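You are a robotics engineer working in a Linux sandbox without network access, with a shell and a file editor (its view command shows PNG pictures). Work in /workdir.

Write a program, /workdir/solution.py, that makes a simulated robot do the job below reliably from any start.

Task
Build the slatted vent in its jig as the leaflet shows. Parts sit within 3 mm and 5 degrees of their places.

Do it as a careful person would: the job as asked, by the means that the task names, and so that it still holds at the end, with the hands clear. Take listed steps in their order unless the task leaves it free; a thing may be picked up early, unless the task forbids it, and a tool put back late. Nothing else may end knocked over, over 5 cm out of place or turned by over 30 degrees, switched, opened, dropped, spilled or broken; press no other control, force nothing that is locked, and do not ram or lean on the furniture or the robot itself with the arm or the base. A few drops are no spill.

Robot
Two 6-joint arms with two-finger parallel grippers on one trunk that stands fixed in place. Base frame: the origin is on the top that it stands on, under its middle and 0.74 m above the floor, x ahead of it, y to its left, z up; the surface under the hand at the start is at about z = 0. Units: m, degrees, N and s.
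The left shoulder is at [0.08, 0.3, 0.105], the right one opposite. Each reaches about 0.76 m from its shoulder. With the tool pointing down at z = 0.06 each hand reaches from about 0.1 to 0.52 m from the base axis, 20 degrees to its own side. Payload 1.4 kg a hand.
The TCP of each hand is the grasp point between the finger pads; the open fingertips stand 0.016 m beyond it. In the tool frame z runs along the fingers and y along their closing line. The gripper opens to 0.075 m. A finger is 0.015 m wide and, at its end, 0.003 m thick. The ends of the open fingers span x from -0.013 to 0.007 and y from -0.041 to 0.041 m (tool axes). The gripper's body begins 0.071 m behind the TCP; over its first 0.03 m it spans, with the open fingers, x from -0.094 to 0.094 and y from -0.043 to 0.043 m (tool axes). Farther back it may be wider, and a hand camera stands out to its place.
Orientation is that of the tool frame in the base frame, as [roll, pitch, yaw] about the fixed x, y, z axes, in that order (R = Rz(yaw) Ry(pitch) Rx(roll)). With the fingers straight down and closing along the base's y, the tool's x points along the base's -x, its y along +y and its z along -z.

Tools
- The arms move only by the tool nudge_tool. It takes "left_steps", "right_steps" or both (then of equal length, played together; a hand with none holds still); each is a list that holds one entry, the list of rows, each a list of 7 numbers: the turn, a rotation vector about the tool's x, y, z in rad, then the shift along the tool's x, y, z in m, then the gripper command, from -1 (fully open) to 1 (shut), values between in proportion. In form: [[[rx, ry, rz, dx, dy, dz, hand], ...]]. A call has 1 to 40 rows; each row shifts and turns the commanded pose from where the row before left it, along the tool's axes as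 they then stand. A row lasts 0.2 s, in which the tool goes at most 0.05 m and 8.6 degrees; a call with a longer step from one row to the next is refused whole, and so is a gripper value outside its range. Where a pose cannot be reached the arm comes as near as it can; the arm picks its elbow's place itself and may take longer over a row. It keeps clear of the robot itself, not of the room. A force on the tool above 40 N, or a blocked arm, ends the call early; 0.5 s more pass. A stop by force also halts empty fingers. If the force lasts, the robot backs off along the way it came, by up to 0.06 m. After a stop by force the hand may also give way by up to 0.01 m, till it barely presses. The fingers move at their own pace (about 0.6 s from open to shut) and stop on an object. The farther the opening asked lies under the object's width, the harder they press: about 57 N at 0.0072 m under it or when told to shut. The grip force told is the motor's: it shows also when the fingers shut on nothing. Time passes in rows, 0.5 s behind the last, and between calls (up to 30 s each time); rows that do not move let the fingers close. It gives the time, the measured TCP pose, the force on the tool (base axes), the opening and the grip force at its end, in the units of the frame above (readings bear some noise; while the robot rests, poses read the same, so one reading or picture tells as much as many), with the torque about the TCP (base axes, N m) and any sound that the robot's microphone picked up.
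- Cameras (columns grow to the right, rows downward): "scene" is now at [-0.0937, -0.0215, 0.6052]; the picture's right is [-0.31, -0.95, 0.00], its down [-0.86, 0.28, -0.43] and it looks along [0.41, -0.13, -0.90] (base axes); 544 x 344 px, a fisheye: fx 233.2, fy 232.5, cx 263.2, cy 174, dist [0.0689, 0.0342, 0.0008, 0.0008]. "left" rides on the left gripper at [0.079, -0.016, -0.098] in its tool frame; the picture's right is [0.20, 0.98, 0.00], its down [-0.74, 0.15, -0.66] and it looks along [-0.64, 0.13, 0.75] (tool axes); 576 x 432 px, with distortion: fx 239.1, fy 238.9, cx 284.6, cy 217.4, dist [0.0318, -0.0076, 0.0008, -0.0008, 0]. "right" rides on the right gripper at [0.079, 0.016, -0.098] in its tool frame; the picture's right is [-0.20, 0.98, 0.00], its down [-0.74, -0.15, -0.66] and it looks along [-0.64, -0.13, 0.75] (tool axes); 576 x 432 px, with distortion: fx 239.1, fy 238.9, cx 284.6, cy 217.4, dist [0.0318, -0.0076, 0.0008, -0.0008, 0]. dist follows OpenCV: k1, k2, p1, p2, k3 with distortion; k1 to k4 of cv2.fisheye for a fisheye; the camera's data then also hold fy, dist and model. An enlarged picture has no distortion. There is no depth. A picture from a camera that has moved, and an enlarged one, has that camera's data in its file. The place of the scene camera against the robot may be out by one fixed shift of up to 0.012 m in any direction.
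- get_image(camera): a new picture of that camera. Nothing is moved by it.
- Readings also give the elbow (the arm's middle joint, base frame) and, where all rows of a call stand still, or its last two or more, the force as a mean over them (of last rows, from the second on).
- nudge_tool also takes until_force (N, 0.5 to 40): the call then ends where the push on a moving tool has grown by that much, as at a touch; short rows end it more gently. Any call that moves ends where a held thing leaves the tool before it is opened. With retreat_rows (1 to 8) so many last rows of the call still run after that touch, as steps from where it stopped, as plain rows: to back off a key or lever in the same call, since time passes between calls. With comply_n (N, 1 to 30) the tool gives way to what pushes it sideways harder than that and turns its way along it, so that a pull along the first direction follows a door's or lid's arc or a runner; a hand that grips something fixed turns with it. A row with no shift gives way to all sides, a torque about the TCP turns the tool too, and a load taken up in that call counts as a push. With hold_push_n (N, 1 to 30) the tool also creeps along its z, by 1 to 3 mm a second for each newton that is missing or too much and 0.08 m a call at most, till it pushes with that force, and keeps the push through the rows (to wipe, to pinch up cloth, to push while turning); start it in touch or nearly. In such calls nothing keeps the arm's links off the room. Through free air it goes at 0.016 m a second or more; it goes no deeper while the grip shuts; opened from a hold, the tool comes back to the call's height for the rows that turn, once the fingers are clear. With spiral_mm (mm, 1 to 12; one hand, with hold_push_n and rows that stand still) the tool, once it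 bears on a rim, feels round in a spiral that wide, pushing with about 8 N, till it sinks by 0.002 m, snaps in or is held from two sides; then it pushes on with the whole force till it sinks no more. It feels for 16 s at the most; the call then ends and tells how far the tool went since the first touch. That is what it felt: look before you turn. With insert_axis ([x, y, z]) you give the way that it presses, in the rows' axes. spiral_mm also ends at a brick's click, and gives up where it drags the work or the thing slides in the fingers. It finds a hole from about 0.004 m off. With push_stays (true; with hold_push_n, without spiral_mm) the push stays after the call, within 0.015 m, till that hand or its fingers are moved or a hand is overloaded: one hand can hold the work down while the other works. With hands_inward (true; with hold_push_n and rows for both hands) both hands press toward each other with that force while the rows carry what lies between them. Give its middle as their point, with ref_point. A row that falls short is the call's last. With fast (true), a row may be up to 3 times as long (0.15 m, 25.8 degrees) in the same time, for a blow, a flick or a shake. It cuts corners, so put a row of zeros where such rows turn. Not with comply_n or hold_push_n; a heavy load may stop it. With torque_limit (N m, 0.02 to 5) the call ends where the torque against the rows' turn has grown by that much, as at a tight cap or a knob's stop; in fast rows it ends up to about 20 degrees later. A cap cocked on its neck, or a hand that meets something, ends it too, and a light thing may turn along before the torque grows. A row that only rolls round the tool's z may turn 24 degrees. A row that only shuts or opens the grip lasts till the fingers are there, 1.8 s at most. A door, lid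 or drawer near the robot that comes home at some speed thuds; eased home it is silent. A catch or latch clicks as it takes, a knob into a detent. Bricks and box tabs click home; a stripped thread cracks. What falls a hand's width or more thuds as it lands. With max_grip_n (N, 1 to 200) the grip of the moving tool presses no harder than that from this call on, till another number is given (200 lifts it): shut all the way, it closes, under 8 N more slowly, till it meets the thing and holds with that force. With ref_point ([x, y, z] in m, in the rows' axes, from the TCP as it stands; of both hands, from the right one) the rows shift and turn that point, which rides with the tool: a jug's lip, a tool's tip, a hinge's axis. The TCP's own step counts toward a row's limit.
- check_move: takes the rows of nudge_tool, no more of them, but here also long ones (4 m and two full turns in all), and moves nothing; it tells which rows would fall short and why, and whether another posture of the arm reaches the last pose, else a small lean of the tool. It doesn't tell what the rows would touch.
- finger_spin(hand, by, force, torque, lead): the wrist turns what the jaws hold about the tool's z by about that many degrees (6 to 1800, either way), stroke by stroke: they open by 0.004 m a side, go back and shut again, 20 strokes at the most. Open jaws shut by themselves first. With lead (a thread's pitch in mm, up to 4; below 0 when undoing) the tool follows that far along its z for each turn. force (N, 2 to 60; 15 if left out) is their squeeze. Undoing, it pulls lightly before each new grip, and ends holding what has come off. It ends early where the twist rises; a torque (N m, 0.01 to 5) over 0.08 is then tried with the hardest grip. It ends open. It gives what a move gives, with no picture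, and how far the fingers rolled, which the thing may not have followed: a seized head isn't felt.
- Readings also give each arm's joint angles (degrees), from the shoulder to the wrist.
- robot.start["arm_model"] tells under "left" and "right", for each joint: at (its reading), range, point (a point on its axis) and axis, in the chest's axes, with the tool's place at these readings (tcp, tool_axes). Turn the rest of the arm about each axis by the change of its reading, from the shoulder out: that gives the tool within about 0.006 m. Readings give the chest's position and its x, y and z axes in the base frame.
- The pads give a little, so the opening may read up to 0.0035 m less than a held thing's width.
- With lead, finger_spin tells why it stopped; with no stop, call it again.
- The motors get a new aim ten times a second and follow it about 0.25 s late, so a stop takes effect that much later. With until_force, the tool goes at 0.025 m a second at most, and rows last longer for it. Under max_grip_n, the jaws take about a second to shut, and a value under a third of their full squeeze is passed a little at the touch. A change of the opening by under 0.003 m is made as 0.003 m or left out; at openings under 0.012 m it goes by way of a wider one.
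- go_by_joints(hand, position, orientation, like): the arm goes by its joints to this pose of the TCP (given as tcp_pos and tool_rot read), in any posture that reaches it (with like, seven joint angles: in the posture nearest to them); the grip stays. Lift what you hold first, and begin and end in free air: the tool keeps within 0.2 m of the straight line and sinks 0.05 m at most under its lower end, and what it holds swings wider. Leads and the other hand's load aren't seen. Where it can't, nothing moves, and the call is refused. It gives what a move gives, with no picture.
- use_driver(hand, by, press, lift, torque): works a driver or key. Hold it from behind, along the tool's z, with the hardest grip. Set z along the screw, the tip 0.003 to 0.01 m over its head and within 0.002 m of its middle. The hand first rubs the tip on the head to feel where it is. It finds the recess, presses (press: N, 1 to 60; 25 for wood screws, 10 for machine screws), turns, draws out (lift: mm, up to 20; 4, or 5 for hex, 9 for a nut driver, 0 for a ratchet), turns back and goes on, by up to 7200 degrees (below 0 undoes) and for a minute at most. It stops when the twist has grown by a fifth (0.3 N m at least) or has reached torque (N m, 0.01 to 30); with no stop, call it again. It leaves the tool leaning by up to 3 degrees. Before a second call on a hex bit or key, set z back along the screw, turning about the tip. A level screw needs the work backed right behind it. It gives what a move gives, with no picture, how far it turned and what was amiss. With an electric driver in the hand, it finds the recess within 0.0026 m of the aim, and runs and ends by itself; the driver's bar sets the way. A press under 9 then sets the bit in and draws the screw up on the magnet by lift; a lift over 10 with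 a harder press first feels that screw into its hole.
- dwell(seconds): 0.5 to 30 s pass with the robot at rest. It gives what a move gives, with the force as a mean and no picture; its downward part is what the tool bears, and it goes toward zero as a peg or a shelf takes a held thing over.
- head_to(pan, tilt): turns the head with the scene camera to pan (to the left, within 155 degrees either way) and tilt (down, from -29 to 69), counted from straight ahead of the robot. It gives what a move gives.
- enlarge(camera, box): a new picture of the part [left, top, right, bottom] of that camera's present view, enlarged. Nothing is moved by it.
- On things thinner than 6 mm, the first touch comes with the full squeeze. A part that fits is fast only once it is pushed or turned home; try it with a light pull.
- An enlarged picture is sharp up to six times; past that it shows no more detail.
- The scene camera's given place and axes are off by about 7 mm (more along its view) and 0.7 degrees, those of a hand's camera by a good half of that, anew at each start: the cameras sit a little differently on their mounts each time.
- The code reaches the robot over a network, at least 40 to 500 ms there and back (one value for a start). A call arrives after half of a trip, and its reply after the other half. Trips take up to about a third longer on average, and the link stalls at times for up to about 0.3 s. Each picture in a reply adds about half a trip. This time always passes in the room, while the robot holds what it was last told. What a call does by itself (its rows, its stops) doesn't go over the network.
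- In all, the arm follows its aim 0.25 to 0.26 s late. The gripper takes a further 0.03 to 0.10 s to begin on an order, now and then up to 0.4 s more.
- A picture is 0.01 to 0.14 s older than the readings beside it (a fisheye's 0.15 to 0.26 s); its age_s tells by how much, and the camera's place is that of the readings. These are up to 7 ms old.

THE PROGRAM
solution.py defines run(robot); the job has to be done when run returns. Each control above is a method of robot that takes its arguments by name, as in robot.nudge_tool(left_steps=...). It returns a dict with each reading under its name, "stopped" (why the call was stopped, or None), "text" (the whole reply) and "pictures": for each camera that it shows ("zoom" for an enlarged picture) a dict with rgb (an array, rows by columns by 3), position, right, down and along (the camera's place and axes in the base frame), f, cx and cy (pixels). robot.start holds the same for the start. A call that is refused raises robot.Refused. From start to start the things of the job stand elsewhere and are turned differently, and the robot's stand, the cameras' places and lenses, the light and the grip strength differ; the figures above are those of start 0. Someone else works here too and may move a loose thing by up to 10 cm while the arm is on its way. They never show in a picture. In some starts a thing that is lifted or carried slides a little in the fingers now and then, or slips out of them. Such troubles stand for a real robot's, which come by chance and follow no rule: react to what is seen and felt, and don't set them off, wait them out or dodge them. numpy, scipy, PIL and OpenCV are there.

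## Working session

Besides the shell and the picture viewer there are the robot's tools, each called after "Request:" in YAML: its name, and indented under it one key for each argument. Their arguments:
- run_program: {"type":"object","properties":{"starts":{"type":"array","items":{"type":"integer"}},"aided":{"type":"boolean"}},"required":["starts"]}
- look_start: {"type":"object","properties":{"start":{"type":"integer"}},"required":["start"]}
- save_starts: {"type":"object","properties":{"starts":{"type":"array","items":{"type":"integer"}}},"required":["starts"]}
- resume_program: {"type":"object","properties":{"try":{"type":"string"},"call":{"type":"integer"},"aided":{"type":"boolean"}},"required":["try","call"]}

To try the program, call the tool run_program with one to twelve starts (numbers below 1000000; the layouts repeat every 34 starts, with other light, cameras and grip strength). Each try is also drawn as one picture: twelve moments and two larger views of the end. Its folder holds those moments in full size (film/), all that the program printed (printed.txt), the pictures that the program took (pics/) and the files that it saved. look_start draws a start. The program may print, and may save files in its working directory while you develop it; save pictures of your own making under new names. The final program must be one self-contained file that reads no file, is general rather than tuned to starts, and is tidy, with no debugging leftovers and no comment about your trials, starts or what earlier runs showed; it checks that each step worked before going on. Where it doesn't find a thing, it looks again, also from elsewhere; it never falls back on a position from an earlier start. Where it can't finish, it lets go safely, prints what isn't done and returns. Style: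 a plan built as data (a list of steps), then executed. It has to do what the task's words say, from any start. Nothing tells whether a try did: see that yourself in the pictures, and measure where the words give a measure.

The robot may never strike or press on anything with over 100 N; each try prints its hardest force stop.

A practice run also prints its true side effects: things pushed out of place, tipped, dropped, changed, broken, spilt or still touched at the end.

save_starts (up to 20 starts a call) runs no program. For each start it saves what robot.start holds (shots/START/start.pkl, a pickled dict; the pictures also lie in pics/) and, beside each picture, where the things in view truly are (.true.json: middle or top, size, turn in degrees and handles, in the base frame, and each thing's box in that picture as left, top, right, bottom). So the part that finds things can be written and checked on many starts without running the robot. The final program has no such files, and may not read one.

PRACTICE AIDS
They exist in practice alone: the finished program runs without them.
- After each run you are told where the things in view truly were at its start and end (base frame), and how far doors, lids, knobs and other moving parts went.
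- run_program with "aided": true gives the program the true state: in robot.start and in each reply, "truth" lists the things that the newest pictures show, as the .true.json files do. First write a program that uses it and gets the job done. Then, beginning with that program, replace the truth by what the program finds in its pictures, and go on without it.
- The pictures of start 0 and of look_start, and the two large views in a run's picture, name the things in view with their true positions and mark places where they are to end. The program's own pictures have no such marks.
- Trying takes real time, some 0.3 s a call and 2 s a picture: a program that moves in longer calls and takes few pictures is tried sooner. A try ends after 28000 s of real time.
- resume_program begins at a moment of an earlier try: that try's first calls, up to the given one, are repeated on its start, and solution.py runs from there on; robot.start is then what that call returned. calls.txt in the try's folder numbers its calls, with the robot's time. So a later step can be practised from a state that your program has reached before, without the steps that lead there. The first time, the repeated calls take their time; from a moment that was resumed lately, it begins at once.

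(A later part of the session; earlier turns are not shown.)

```bash
cd /workdir; cat > src/xlib.py <<'E'
import numpy as np, cv2, pickle, time
from scipy.spatial.transform import Rotation as Ro
np.set_printoptions(precision=4,suppress=True,linewidth=200)
def T_(R=np.eye(3),p=(0,0,0)):
    T=np.eye(4);T[:3,:3]=R;T[:3,3]=p;return T
def rz(d): return Ro.from_euler('z',d,degrees=True).as_matrix()
def ry(d): return Ro.from_euler('y',d,degrees=True).as_matrix()
def rx(d): return Ro.from_euler('x',d,degrees=True).as_matrix()
DOWN=np.diag([-1.,1,-1])
def tool(p,psi,lean=0,side=0):
    return T_(rz(psi)@rx(side)@ry(-lean)@DOWN,p)
class X:
    def __init__(s,robot):
        s.r=robot; s.last=robot.start; s.log=[]; s.n=0
        s.cmd={h:s.pose(h) for h in('left','right')}; s.g={'left':-1,'right':-1}
        s.log.append(dict(tag='start',rep=robot.start))
    def pose(s,h): return T_(Ro.from_euler('xyz',s.last[h+'_tool_rot'],degrees=True).as_matrix(),s.last[h+'_tcp_pos'])
    def path(s,h,Ts,g=None,step=0.03,hold=1,**k):
        if g is not None: s.g[h]=g
        rows=[];A=s.cmd[h]
        for B in Ts:
            rv=Ro.from_matrix(A[:3,:3].T@B[:3,:3]).as_rotvec()
            n=int(max(1,np.ceil(np.linalg.norm(B[:3,3]-A[:3,3])/step),np.ceil(np.linalg.norm(rv)/0.13)))
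            P=A
            for i in range(1,n+1):
                Q=T_(A[:3,:3]@Ro.from_rotvec(rv*i/n).as_matrix(),A[:3,3]+(B[:3,3]-A[:3,3])*i/n)
                rows.append([*map(float,rv/n),*map(float,P[:3,:3].T@(Q[:3,3]-P[:3,3])),s.g[h]]);P=Q
            A=B
        rows+=[[0,0,0,0,0,0,s.g[h]]]*hold
        for i in range(0,len(rows),40):
            s.last=s.r.nudge_tool(**{h+'_steps':[rows[i:i+40]]},**k)
            if s.last['stopped']: print('STOP',s.last['stopped']); break
        s.cmd[h]=A if not s.last['stopped'] else s.pose(h)
        return s.last
    def show(s,h,tag=''):
        r=s.last; E=np.linalg.inv(s.cmd[h])@s.pose(h)
        print(tag,r['clock'],r[h+'_tcp_pos'],r[h+'_tool_rot'],'err',((s.pose(h)[:3,3]-s.cmd[h][:3,3])*1e3).round(1),np.degrees(Ro.from_matrix(E[:3,:3]).as_rotvec()).round(1),'F',r[h+'_force'],'w',r[h+'_width'],r[h+'_gripper_force'],r[h+'_joint angles'])
    def pic(s,cam,tag,box=None):
        r=s.r.get_image(camera=cam) if box is None else s.r.enlarge(camera=cam,box=[int(b) for b in box])
        p=list(r['pictures'].values())[0]
        cv2.imwrite(f'{tag}.png',p['rgb'][:,:,::-1])
        s.log.append(dict(tag=tag,cam=cam,box=box,pic=p,truth=r.get('truth'),rep={k:v for k,v in s.last.items() if k not in('pictures','truth')},cmd=dict(s.cmd)))
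        return p
    def save(s): pickle.dump(s.log,open('log.pkl','wb'))
E
cat > solution.py <<'E'
import sys; sys.path.insert(0,'/workdir/src')
from xlib import *
def run(robot):
    x=X(robot)
    x.last=robot.head_to(pan=0,tilt=60)
    x.pic('scene','s0')
    for i,b in enumerate([[205,135,290,220],[255,135,340,220],[150,110,235,195],[150,160,235,245],[250,100,335,185],[320,130,405,215]]):
        x.pic('scene',f's{i+1}',b)
    # jig from several sides
    k=0
    for h,p,psi in [('left',(0.30,0.0,0.11),0),('left',(0.29,-0.05,0.11),-90),('left',(0.29,0.06,0.11),-90),('left',(0.22,0.12,0.08),-45),('left',(0.36,0.11,0.1),-45),('left',(0.29,0.23,0.09),-90),('left',(0.2,0.23,0.09),-90),('left',(0.4,0.23,0.09),-90),('left',(0.4,0.23,0.09),0),('left',(0.22,0.23,0.09),0),('left',(0.22,0.23,0.09),45),('left',(0.3,0.23,0.09),90),('left',(0.19,0.23,0.09),80)]:
        x.path(h,[tool(p,psi)],hold=2); x.show(h,k); x.pic(h,f'l{k}'); x.pic(h,f'l{k}z',[150,0,430,210]); k+=1
    x.path('left',[tool((0.3,0.35,0.12),0)])
    k=0
    for h,p,psi in [('right',(0.29,-0.25,0.11),90),('right',(0.29,-0.1,0.11),90),('right',(0.3,0.0,0.11),0),('right',(0.29,0.05,0.11),90),('right',(0.29,0.2,0.11),90),('right',(0.45,-0.07,0.09),0),('right',(0.45,-0.07,0.09),90),('right',(0.43,-0.38,0.07),0)]:
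        x.path(h,[tool(p,psi)],hold=2); x.show(h,k); x.pic(h,f'r{k}'); x.pic(h,f'r{k}z',[150,0,430,210]); k+=1
    x.save()
E
```

```text
(no output)
```

Request:
run_program:
  starts: [0]
  aided: true

```text
start 0: the program ran to its end; ended at 73 s after 72 calls; force stops 0; side effects: none; picture: runs/005_start0/film.png
truly, at the start (base frame, m): near jamb middle [0.288, 0.21, 0.023], turned 179.0 degrees; end board middle [0.436, 0.107, 0.023], turned -4.0 degrees; long facing middle [0.365, 0.322, 0.006], turned 0.0 degrees; short facing middle [0.428, -0.404, 0.006], turned -2.0 degrees; far jamb middle [0.324, 0.273, 0.023], turned -2.0 degrees; end board middle [0.526, 0.012, 0.023], turned -13.0 degrees; long facing middle [0.383, 0.402, 0.006], turned -3.0 degrees; short facing middle [0.525, -0.328, 0.006], turned -163.0 degrees; cedar slat middle [0.288, -0.217, 0.028], turned -90.0 degrees; cedar slat middle [0.288, -0.255, 0.028], turned -90.0 degrees; cedar slat middle [0.288, -0.293, 0.028], turned -90.0 degrees; cedar slat middle [0.288, -0.331, 0.028], turned -90.0 degrees; cedar slat middle [0.288, -0.369, 0.028], turned -90.0 degrees; cedar slat middle [0.288, -0.407, 0.028], turned -90.0 degrees; dowel middle [0.465, -0.073, 0.022], turned -90.0 degrees; dowel middle [0.465, -0.111, 0.022], turned -90.0 degrees
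truly, at the end (base frame, m): near jamb middle [0.288, 0.21, 0.023], turned 179.0 degrees; end board middle [0.436, 0.107, 0.023], turned -4.0 degrees; long facing middle [0.365, 0.322, 0.006], turned 0.0 degrees; short facing middle [0.428, -0.404, 0.006], turned -2.0 degrees; far jamb middle [0.324, 0.273, 0.023], turned -2.0 degrees; end board middle [0.526, 0.012, 0.023], turned -13.0 degrees; long facing middle [0.383, 0.402, 0.006], turned -3.0 degrees; short facing middle [0.525, -0.328, 0.006], turned -163.0 degrees; cedar slat middle [0.288, -0.217, 0.028], turned -90.0 degrees; cedar slat middle [0.288, -0.255, 0.028], turned -90.0 degrees; cedar slat middle [0.288, -0.293, 0.028], turned -90.0 degrees; cedar slat middle [0.288, -0.331, 0.028], turned -90.0 degrees; cedar slat middle [0.288, -0.369, 0.028], turned -90.0 degrees; cedar slat middle [0.288, -0.407, 0.028], turned -90.0 degrees
.2] [ -0.   -1.2 -22.8] F [2.8, -1.5, 1.3] w 0.0749 0.1 [57.7, -23.1, 0.0, 131.2, 70.7, 89.6, -9.5]
7 25.9 [0.3086, 0.282, 0.086] [179.8, -0.1, 114.3] err [-91.4  52.   -4. ] [ -0.2   0.1 -24.3] F [-4.5, 0.1, -1.0] w 0.0749 0.0 [12.4, 0.8, 0.0, 112.7, 66.3, 90.2, -53.3]
8 30.1 [0.3131, 0.2813, 0.0861] [179.9, 0.5, -156.9] err [-86.9  51.3  -3.9] [ -0.2  -0.5 -23.1] F [-0.1, -1.1, 0.3] w 0.0749 0.2 [0.4, 5.0, 0.0, 108.2, 66.3, 90.3, 23.5]
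9 33.2 [0.1527, 0.2068, 0.0881] [-178.9, 0.6, -156.1] err [-67.3 -23.2  -1.9] [  1.   -0.8 -23.9] F [2.3, 0.9, 1.6] w 0.0749 0.0 [29.3, -28.0, 0.0, 133.9, 73.0, 89.8, 53.2]
10 35.8 [0.1515, 0.2054, 0.0878] [-178.7, -0.1, -118.8] err [-68.5 -24.6  -2.2] [  1.3  -0.1 -16.2] F [1.6, -1.8, 1.8] w 0.0749 0.0 [26.3, -35.1, 0.0, 137.2, 76.5, 89.9, 87.5]
11 38.9 [0.2168, 0.2325, 0.081] [179.3, 0.4, -73.5] err [-83.2   2.5  -9. ] [ -0.8  -0.3 -16.5] F [-2.7, 0.9, -2.0] w 0.0749 0.1 [10.1, -27.5, 0.0, 135.2, 73.0, 90.1, 116.5]
12 40.4 [0.2117, 0.227, 0.0885] [-178.6, -0.7, -74.7] err [21.7 -3.  -1.5] [  1.5   0.4 -25.3] F [1.5, -0.1, 2.0] w 0.0749 0.0 [12.3, -30.9, 0.0, 135.4, 73.9, 90.0, 117.6]
0 47.5 [0.2908, -0.2482, 0.1099] [179.2, 0.2, -90.9] err [ 0.8  1.8 -0.1] [-0.8 -0.2  0.9] F [3.4, 1.5, 0.9] w 0.0749 0.1 [22.2, -4.1, 0.0, 111.9, 72.7, 89.5, -66.9]
1 50.2 [0.289, -0.1025, 0.1088] [179.8, 0.4, -89.6] err [-1.  -2.5 -1.2] [-0.2 -0.4 -0.4] F [-3.6, -3.6, -1.3] w 0.0749 0.1 [46.3, 13.2, 0.0, 93.5, 73.2, 89.6, -44.0]
2 54.4 [0.2988, -0.001, 0.1149] [179.3, -0.1, -179.3] err [-1.2 -1.   4.9] [-0.7  0.1 -0.7] F [-4.1, -5.3, -3.5] w 0.0749 0.0 [46.4, 31.8, 0.0, 66.1, 81.7, 89.4, 45.7]
3 57.7 [0.2913, 0.0322, 0.1131] [179.6, 1.2, -118.7] err [  1.3 -17.8   3.1] [-0.1 -1.3 28.7] F [-4.7, -6.3, -2.6] w 0.0749 0.0 [55.6, 42.2, 0.0, 49.4, 87.3, 89.5, -5.7]
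4 59.1 [0.2925, 0.0339, 0.1126] [179.6, 1.2, -118.4] err [   2.5 -166.1    2.6] [-0.1 -1.3 28.4] F [-5.0, -7.6, -3.9] w 0.0749 0.0 [55.6, 42.9, 0.0, 48.3, 87.7, 89.5, -6.0]
5 63.4 [0.3093, -0.2797, 0.0836] [180.0, -0.6, 153.1] err [-140.7 -209.7   -6.4] [-0.1  0.6 26.9] F [4.3, -0.8, 0.7] w 0.0749 0.2 [-0.1, 4.9, 0.0, 109.0, 66.6, 89.7, 26.8]
6 67.7 [0.3125, -0.2802, 0.0845] [179.6, 0.1, -118.7] err [-137.5 -210.2   -5.5] [-0.4 -0.2 28.7] F [4.0, 0.3, 1.1] w 0.0749 0.0 [11.9, 2.7, 0.0, 111.1, 66.5, 89.7, -49.5]
7 71.9 [0.1443, -0.5407, 0.0636] [179.7, -0.3, 153.2] err [-285.7 -160.7   -6.4] [-0.4  0.2 26.8] F [-1.3, 3.9, -1.2] w 0.0749 0.0 [-64.6, 5.7, 0.0, 112.8, 62.0, 90.0, -37.8]
```

```bash
cd /workdir; cat > src/mont.py <<'E'
import sys,cv2,numpy as np
def mont(files,out,cols=3,scale=1.0):
    ims=[cv2.imread(f) if isinstance(f,str) else f for f in files]
    H=max(i.shape[0] for i in ims);W=max(i.shape[1] for i in ims)
    rows=(len(ims)+cols-1)//cols
    M=np.zeros((rows*H,cols*W,3),np.uint8)
    for k,i in enumerate(ims):
        i=i.copy()
        if isinstance(files[k],str): cv2.putText(i,files[k].split('/')[-1],(5,15),0,0.5,(0,255,255),1)
        M[k//cols*H:k//cols*H+i.shape[0],k%cols*W:k%cols*W+i.shape[1]]=i
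    if scale!=1: M=cv2.resize(M,None,fx=scale,fy=scale,interpolation=cv2.INTER_AREA)
    cv2.imwrite(out,M)
if __name__=='__main__':
    mont(sys.argv[3:],'/workdir/pics/m.png',int(sys.argv[1]),float(sys.argv[2]))
E
d=$(ls -d runs/* | tail -1); cat $d/printed.txt; cd $d; python3 ../../src/mont.py 3 1 l0.png l1.png l5z.png l6z.png l7z.png l9z.png l11z.png l12z.png r4z.png
```

```text
0 6.6 [0.2969, -0.0002, 0.1123] [-179.2, 0.1, 179.5] err [-3.1 -0.2  2.3] [ 0.8 -0.1  0.5] F [-4.5, 5.1, -3.2] w 0.0749 0.0 [46.7, 31.3, 0.0, 67.4, 80.6, 89.5, 46.2]
1 9.9 [0.2903, -0.0333, 0.1134] [-179.8, 1.3, 115.5] err [ 0.3 16.7  3.4] [ -0.1  -1.3 -25.5] F [-3.2, 7.5, -2.4] w 0.0749 0.0 [56.1, 42.1, 0.0, 49.4, 87.2, 89.6, -8.4]
2 12.3 [0.2443, 0.0635, 0.1037] [-179.5, -0.4, 114.3] err [-45.7   3.5  -6.3] [  0.6   0.3 -24.3] F [1.6, -4.2, 1.2] w 0.0749 0.1 [53.7, 16.1, 0.0, 91.1, 73.3, 89.6, -12.1]
3 15.4 [0.1587, 0.0909, 0.0752] [-179.8, -0.6, 159.0] err [-61.3 -29.1  -4.8] [  0.3   0.5 -24. ] F [3.7, -2.7, 1.3] w 0.0749 0.1 [57.8, 0.0, 0.0, 116.1, 64.3, 89.5, 36.8]
4 18.1 [0.2869, 0.1394, 0.0977] [-179.6, 0.9, 159.5] err [-73.1  29.4  -2.3] [  0.2  -1.  -24.5] F [-4.6, 3.9, -2.4] w 0.0749 0.0 [33.2, 9.9, 0.0, 99.8, 69.2, 89.8, 12.7]
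5 21.1 [0.1801, 0.2167, 0.0874] [179.8, 1.0, 115.1] err [-109.9  -13.3   -2.6] [ -0.4  -0.9 -25.1] F [2.6, -1.1, 1.6] w 0.0749 0.1 [41.4, -19.9, 0.0, 129.3, 69.5, 89.8, -23.5]
6 22.8 [0.1344, 0.1936, 0.0878] [-179.8, 1.2, 112.8] err [-65.6 -36.4  -2.2] [ -0.   -1.2 -22.8] F [2.8, -1.5, 1.3] w 0.0749 0.1 [57.7, -23.1, 0.0, 131.2, 70.7, 89.6, -9.5]
7 25.9 [0.3086, 0.282, 0.086] [179.8, -0.1, 114.3] err [-91.4  52.   -4. ] [ -0.2   0.1 -24.3] F [-4.5, 0.1, -1.0] w 0.0749 0.0 [12.4, 0.8, 0.0, 112.7, 66.3, 90.2, -53.3]
8 30.1 [0.3131, 0.2813, 0.0861] [179.9, 0.5, -156.9] err [-86.9  51.3  -3.9] [ -0.2  -0.5 -23.1] F [-0.1, -1.1, 0.3] w 0.0749 0.2 [0.4, 5.0, 0.0, 108.2, 66.3, 90.3, 23.5]
9 33.2 [0.1527, 0.2068, 0.0881] [-178.9, 0.6, -156.1] err [-67.3 -23.2  -1.9] [  1.   -0.8 -23.9] F [2.3, 0.9, 1.6] w 0.0749 0.0 [29.3, -28.0, 0.0, 133.9, 73.0, 89.8, 53.2]
10 35.8 [0.1515, 0.2054, 0.0878] [-178.7, -0.1, -118.8] err [-68.5 -24.6  -2.2] [  1.3  -0.1 -16.2] F [1.6, -1.8, 1.8] w 0.0749 0.0 [26.3, -35.1, 0.0, 137.2, 76.5, 89.9, 87.5]
11 38.9 [0.2168, 0.2325, 0.081] [179.3, 0.4, -73.5] err [-83.2   2.5  -9. ] [ -0.8  -0.3 -16.5] F [-2.7, 0.9, -2.0] w 0.0749 0.1 [10.1, -27.5, 0.0, 135.2, 73.0, 90.1, 116.5]
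12 40.4 [0.2117, 0.227, 0.0885] [-178.6, -0.7, -74.7] err [21.7 -3.  -1.5] [  1.5   0.4 -25.3] F [1.5, -0.1, 2.0] w 0.0749 0.0 [12.3, -30.9, 0.0, 135.4, 73.9, 90.0, 117.6]
0 47.5 [0.2908, -0.2482, 0.1099] [179.2, 0.2, -90.9] err [ 0.8  1.8 -0.1] [-0.8 -0.2  0.9] F [3.4, 1.5, 0.9] w 0.0749 0.1 [22.2, -4.1, 0.0, 111.9, 72.7, 89.5, -66.9]
1 50.2 [0.289, -0.1025, 0.1088] [179.8, 0.4, -89.6] err [-1.  -2.5 -1.2] [-0.2 -0.4 -0.4] F [-3.6, -3.6, -1.3] w 0.0749 0.1 [46.3, 13.2, 0.0, 93.5, 73.2, 89.6, -44.0]
2 54.4 [0.2988, -0.001, 0.1149] [179.3, -0.1, -179.3] err [-1.2 -1.   4.9] [-0.7  0.1 -0.7] F [-4.1, -5.3, -3.5] w 0.0749 0.0 [46.4, 31.8, 0.0, 66.1, 81.7, 89.4, 45.7]
3 57.7 [0.2913, 0.0322, 0.1131] [179.6, 1.2, -118.7] err [  1.3 -17.8   3.1] [-0.1 -1.3 28.7] F [-4.7, -6.3, -2.6] w 0.0749 0.0 [55.6, 42.2, 0.0, 49.4, 87.3, 89.5, -5.7]
4 59.1 [0.2925, 0.0339, 0.1126] [179.6, 1.2, -118.4] err [   2.5 -166.1    2.6] [-0.1 -1.3 28.4] F [-5.0, -7.6, -3.9] w 0.0749 0.0 [55.6, 42.9, 0.0, 48.3, 87.7, 89.5, -6.0]
5 63.4 [0.3093, -0.2797, 0.0836] [180.0, -0.6, 153.1] err [-140.7 -209.7   -6.4] [-0.1  0.6 26.9] F [4.3, -0.8, 0.7] w 0.0749 0.2 [-0.1, 4.9, 0.0, 109.0, 66.6, 89.7, 26.8]
6 67.7 [0.3125, -0.2802, 0.0845] [179.6, 0.1, -118.7] err [-137.5 -210.2   -5.5] [-0.4 -0.2 28.7] F [4.0, 0.3, 1.1] w 0.0749 0.0 [11.9, 2.7, 0.0, 111.1, 66.5, 89.7, -49.5]
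7 71.9 [0.1443, -0.5407, 0.0636] [179.7, -0.3, 153.2] err [-285.7 -160.7   -6.4] [-0.4  0.2 26.8] F [-1.3, 3.9, -1.2] w 0.0749 0.0 [-64.6, 5.7, 0.0, 112.8, 62.0, 90.0, -37.8]
```

View /workdir/pics/m.png

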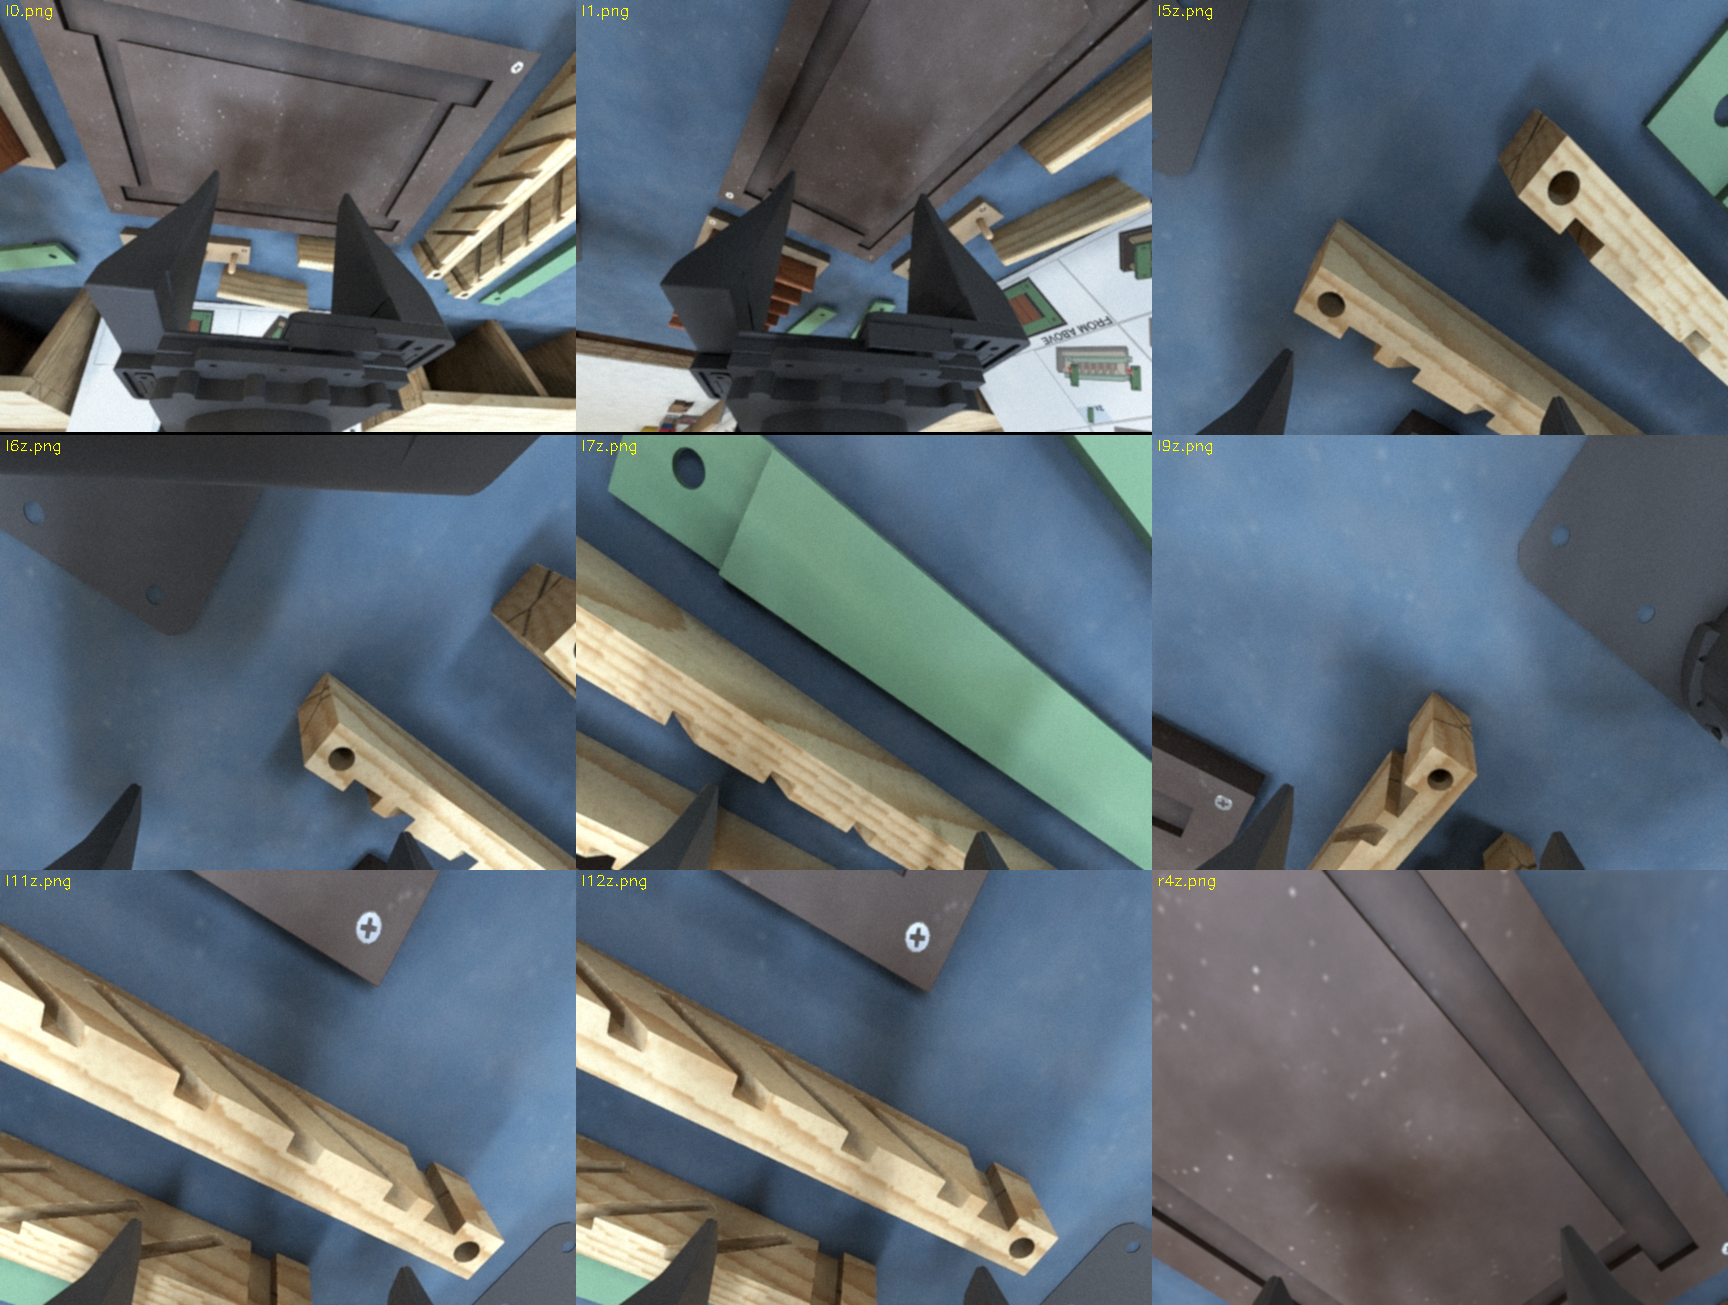

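```bash
cd /workdir/runs/005_start0; python3 ../../src/mont.py 3 1 s1.png s2.png s3.png s4.png s5.png s6.png; python3 -c "
import pickle
L=pickle.load(open('log.pkl','rb'))
for l in L[1:9]: print(l['tag'],{k:v for k,v in l['pic'].items() if k!='rgb'})
"
```

```text
s0 {'position': array([-0.0832, -0.    ,  0.6112]), 'right': array([-1.e-04, -1.e+00,  0.e+00]), 'down': array([-8.655e-01,  1.000e-04, -5.010e-01]), 'along': array([ 5.010e-01, -1.000e-04, -8.655e-01]), 'f': 233.2, 'cx': 263.2, 'cy': 174.0, 'fy': 232.5, 'dist': array([0.0689, 0.0342, 0.0008, 0.0008]), 'model': 'fisheye', 'age_s': 0.237}
s1 {'position': array([-0.0832, -0.    ,  0.6112]), 'right': array([-1.e-04, -1.e+00,  0.e+00]), 'down': array([-8.655e-01,  1.000e-04, -5.010e-01]), 'along': array([ 0.501 ,  0.    , -0.8655]), 'f': 1451.5, 'cx': 373.1, 'cy': 249.1, 'age_s': 0.227}
s2 {'position': array([-0.0832, -0.    ,  0.6112]), 'right': array([-1.e-04, -1.e+00,  0.e+00]), 'down': array([-8.655e-01,  1.000e-04, -5.010e-01]), 'along': array([ 0.501 ,  0.    , -0.8655]), 'f': 1434.4, 'cx': 51.8, 'cy': 249.0, 'age_s': 0.218}
s3 {'position': array([-0.0832, -0.    ,  0.6112]), 'right': array([-1.e-04, -1.e+00,  0.e+00]), 'down': array([-8.655e-01,  1.000e-04, -5.010e-01]), 'along': array([ 0.501 ,  0.    , -0.8655]), 'f': 1339.7, 'cx': 706.8, 'cy': 407.8, 'age_s': 0.232}
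s4 {'position': array([-0.0832, -0.    ,  0.6112]), 'right': array([-1.e-04, -1.e+00,  0.e+00]), 'down': array([-8.655e-01,  1.000e-04, -5.010e-01]), 'along': array([ 0.501 ,  0.    , -0.8655]), 'f': 1331.5, 'cx': 705.8, 'cy': 92.4, 'age_s': 0.232}
s5 {'position': array([-0.0832, -0.    ,  0.6112]), 'right': array([-1.e-04, -1.e+00,  0.e+00]), 'down': array([-8.655e-01,  1.000e-04, -5.010e-01]), 'along': array([ 0.501 ,  0.    , -0.8655]), 'f': 1417.7, 'cx': 83.2, 'cy': 474.9, 'age_s': 0.213}
s6 {'position': array([-0.0832, -0.    ,  0.6112]), 'right': array([-1.e-04, -1.e+00,  0.e+00]), 'down': array([-8.655e-01,  1.000e-04, -5.010e-01]), 'along': array([ 0.501 ,  0.    , -0.8655]), 'f': 1262.5, 'cx': -312.3, 'cy': 280.9, 'age_s': 0.237}
l0 {'position': array([ 0.2191, -0.0132,  0.2113]), 'right': array([-0.1946,  0.9808, -0.0125]), 'down': array([0.7383, 0.1549, 0.6565]), 'along': array([ 0.6458,  0.1185, -0.7543]), 'f': 239.1, 'cx': 284.6, 'cy': 217.4, 'fy': 238.9, 'dist': array([ 0.0318, -0.0076,  0.0008, -0.0008,  0.    ]), 'model': 'radial', 'age_s': 0.105}
```

View /workdir/pics/m.png

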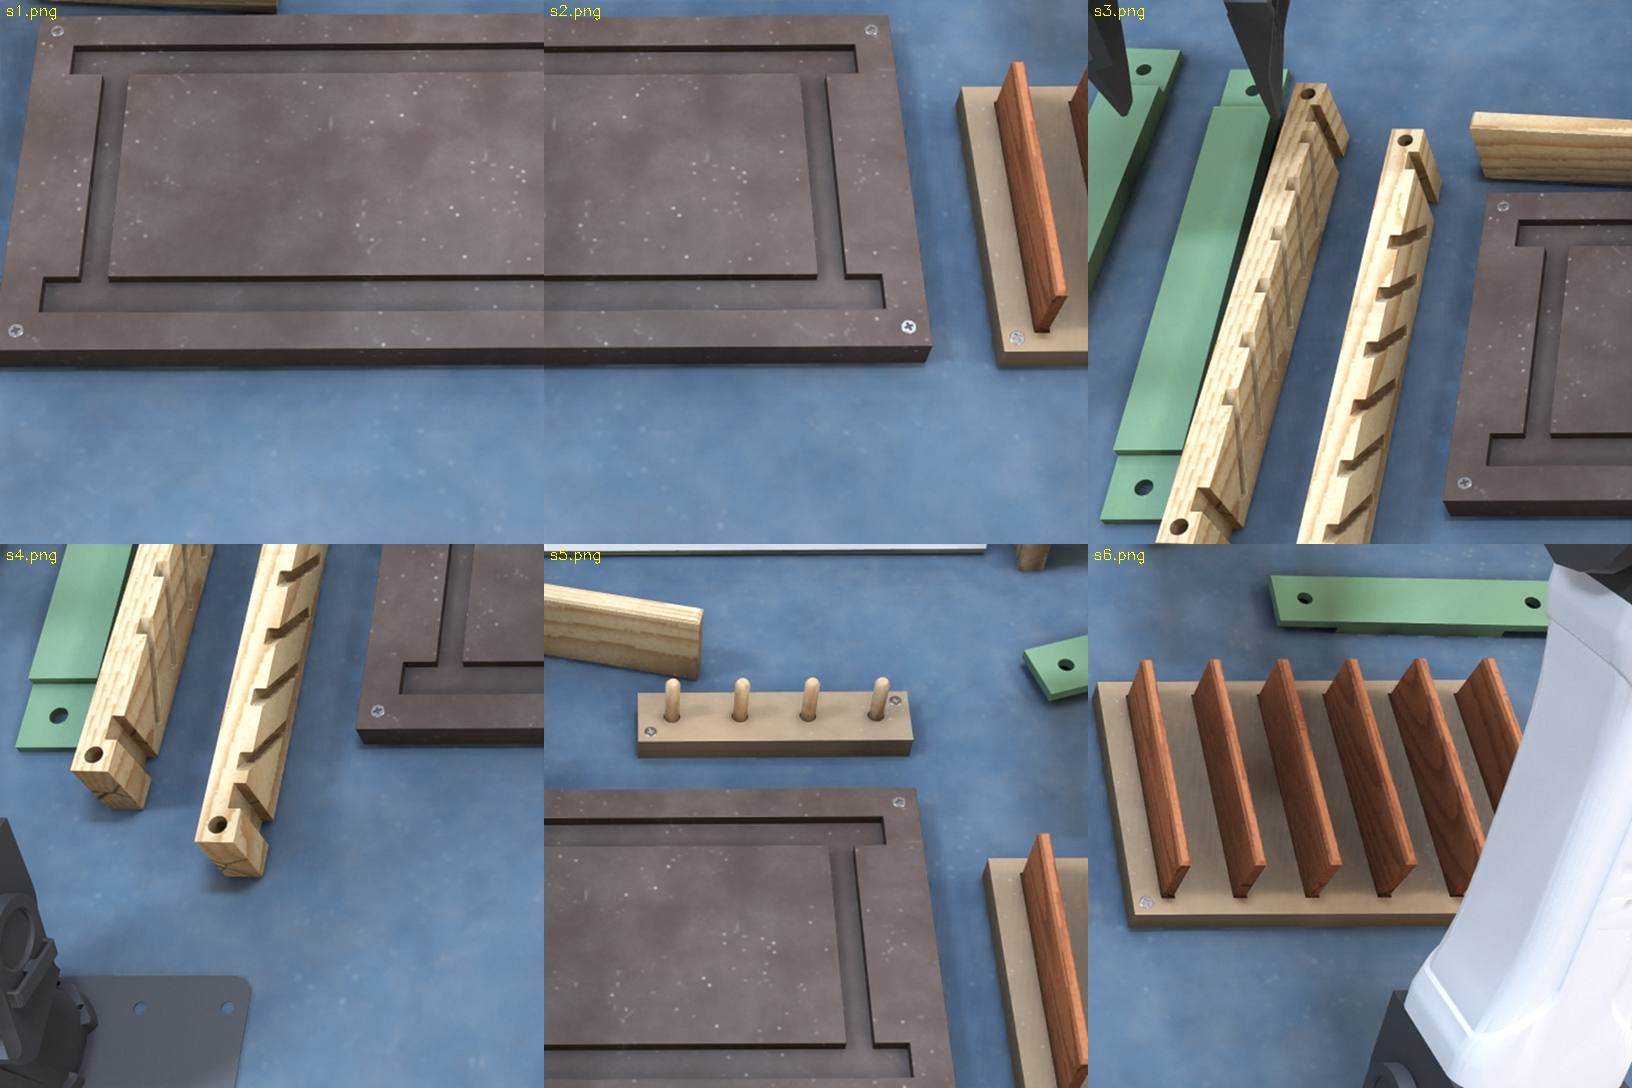

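```bash
cd /workdir/runs/005_start0; cat > /tmp/m.py <<'E'
import pickle,numpy as np
from scipy.optimize import least_squares
from scipy.spatial.transform import Rotation as Ro
np.set_printoptions(precision=1,suppress=True)
L={l['tag']:l for l in pickle.load(open('log.pkl','rb'))}
off={'s1':(0,0),'s2':(544,0),'s3':(1088,0),'s4':(0,544),'s5':(544,544),'s6':(1088,544)}
def bp(t,u,v,z,c=np.zeros(6)):
    p=L[t]['pic'];u-=off[t][0];v-=off[t][1]
    d=p['along']+p['right']*(u-p['cx'])/p['f']+p['down']*(v-p['cy'])/p['f']
    d=Ro.from_rotvec(c[:3]).apply(d);o=p['position']+c[3:]
    return (o+d*(z/1e3-o[2])/d[2])*1e3
def Rz(a,x,y): a=np.radians(a);return np.array([np.cos(a)*x-np.sin(a)*y,np.sin(a)*x+np.cos(a)*y])
K=[('s3',1391,129,46,np.array([288,210])+Rz(-1,145,9)),('s3',1423,129,46,np.array([288,210])+Rz(-1,145,-9)),('s4',195,841,46,np.array([288,210])+Rz(-1,-145,9)),('s4',236,841,46,np.array([288,210])+Rz(-1,-145,-9)),
('s6',1146,660,52,[353.5,-217]),('s6',1183,866,52,[222.5,-217]),('s6',1489,659,52,[353.5,-407]),('s6',1410,864,52,[222.5,-331]),('s5',673,681,41,[465,-35]),('s5',882,680,41,[465,-149]),('s3',1102,520,6,[365-154.5,340]),('s3',1229,70,6,[365+154.5,340])]
r=least_squares(lambda c:np.concatenate([bp(t,u,v,z,c)[:2]-np.array(P) for t,u,v,z,P in K]+[c[:3]*50,c[3:]*100]),np.zeros(6));c=r.x;print(c*1e3,r.fun)
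for z in(14,16):
  for n,a in [('FL',('s1',43,14)),('FR',('s2',887,16)),('NR',('s2',931,346)),('NL',('s3',1443,500)),('gFL',('s1',73,45)),('gFL2',('s1',70,74)),('gFL3',('s1',102,75)),('pFL',('s1',129,74)),('pNL',('s1',108,276)),('g',('s1',78,278)),('g',('s1',42,278)),('gNL',('s1',39,312)),('gFR',('s2',855,45)),('g',('s2',858,73)),('g',('s2',826,74)),('pFR',('s2',800,73)),('pNR',('s2',817,274)),('g',('s2',846,274)),('g',('s2',882,274)),('gNR',('s2',885,308)),('screw',('s1',57,31)),('screw',('s2',908,326))]:
    print(n,bp(*a,z,c)-[288,0,0],end=' ')
  print()
print('bottom',bp('s2',927,363,0,c)-[288,0,0])
print('rack',[bp('s6',*a,12,c) for a in[(1095,682),(1130,914),(1146,903)]],bp('s6',1130,927,0,c))
print('block',[bp('s5',*a,16,c) for a in[(638,693),(906,691),(913,740),(638,741)]],bp('s5',638,757,0,c))
print('holes',bp('s3',1405,140,46,c),bp('s4',217,825,46,c),'lf',bp('s3',1144,487,6,c),bp('s3',1115,451,12,c),'sf',bp('s6',1304,598,12,c),bp('s6',1532,602,12,c))
print('leaflet',bp('s5',985,552,0,c),'shelf',bp('s5',1030,570,0,c))
E
python3 /tmp/m.py; python3 ../../src/mont.py 3 1 l2.png l3z.png l4z.png l5.png l10z.png l11.png r0z.png r0.png r5z.png
```

```text
[  8.8  -2.8   0.7   2.1 -15.9   4.3] [-0.1 -0.1  0.  -0.2  0.6  0.7  0.8 -0.1 -0.9 -0.  -0.3  0.4 -1.3 -0.2
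  0.4  0.   1.4 -0.4  1.2 -0.  -0.5 -0.7 -1.4  0.9  0.4 -0.1  0.   0.2
 -1.6  0.4]
FL [126.6 165.   14. ] FR [ 124.9 -166.    14. ] NR [ -71.7 -166.6   14. ] NL [-71.3 165.8  14. ] gFL [105.7 146.9  14. ] gFL2 [ 86.8 146.4  14. ] gFL3 [ 86.1 129.8  14. ] pFL [ 86.6 115.9  14. ] pNL [-32.9 115.6  14. ] g [-33.9 129.8  14. ] g [-33.9 147.   14. ] gNL [-52.1 146.3  14. ] gFR [ 105.4 -147.2   14. ] g [  87.  -147.1   14. ] g [  86.4 -130.4   14. ] pFR [  87.2 -116.9   14. ] pNR [ -33.  -116.5   14. ] g [ -33.1 -130.4   14. ] g [ -33.2 -147.6   14. ] gNR [ -51.6 -147.2   14. ] screw [115.1 156.3  14. ] screw [ -61.2 -157.    14. ] 
FL [124.9 164.4  16. ] FR [ 123.2 -165.5   16. ] NR [ -72.7 -166.1   16. ] NL [-72.3 165.2  16. ] gFL [104.1 146.3  16. ] gFL2 [ 85.3 145.9  16. ] gFL3 [ 84.6 129.3  16. ] pFL [ 85.1 115.4  16. ] pNL [-34.  115.2  16. ] g [-35.1 129.3  16. ] g [-35.  146.4  16. ] gNL [-53.2 145.7  16. ] gFR [ 103.8 -146.7   16. ] g [  85.5 -146.6   16. ] g [  84.9 -130.    16. ] pFR [  85.6 -116.5   16. ] pNR [ -34.1 -116.2   16. ] g [ -34.2 -130.    16. ] g [ -34.3 -147.2   16. ] gNR [ -52.6 -146.8   16. ] screw [113.5 155.7  16. ] screw [ -62.2 -156.5   16. ] 
bottom [ -73.7 -167.1    0. ]
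rack [array([ 367.3, -198.9,   12. ]), array([ 215. , -198.1,   12. ]), array([ 221.5, -207.6,   12. ])] [ 213.1 -200.7    0. ]
block [array([481.3, -16.3,  16. ]), array([ 481.6, -167.6,   16. ]), array([ 445.5, -167.9,   16. ]), array([445.8, -16.2,  16. ])] [448.1 -16.2   0. ]
holes [424.8 207.2  46. ] [151.5 213.6  46. ] lf [228.6 322.5   6. ] [246.3 339.3  12. ] sf [ 430.5 -335.2   12. ] [ 426.4 -473.5   12. ]
leaflet [ 611.4 -231.8    0. ] shelf [ 595.4 -257.3    0. ]
```

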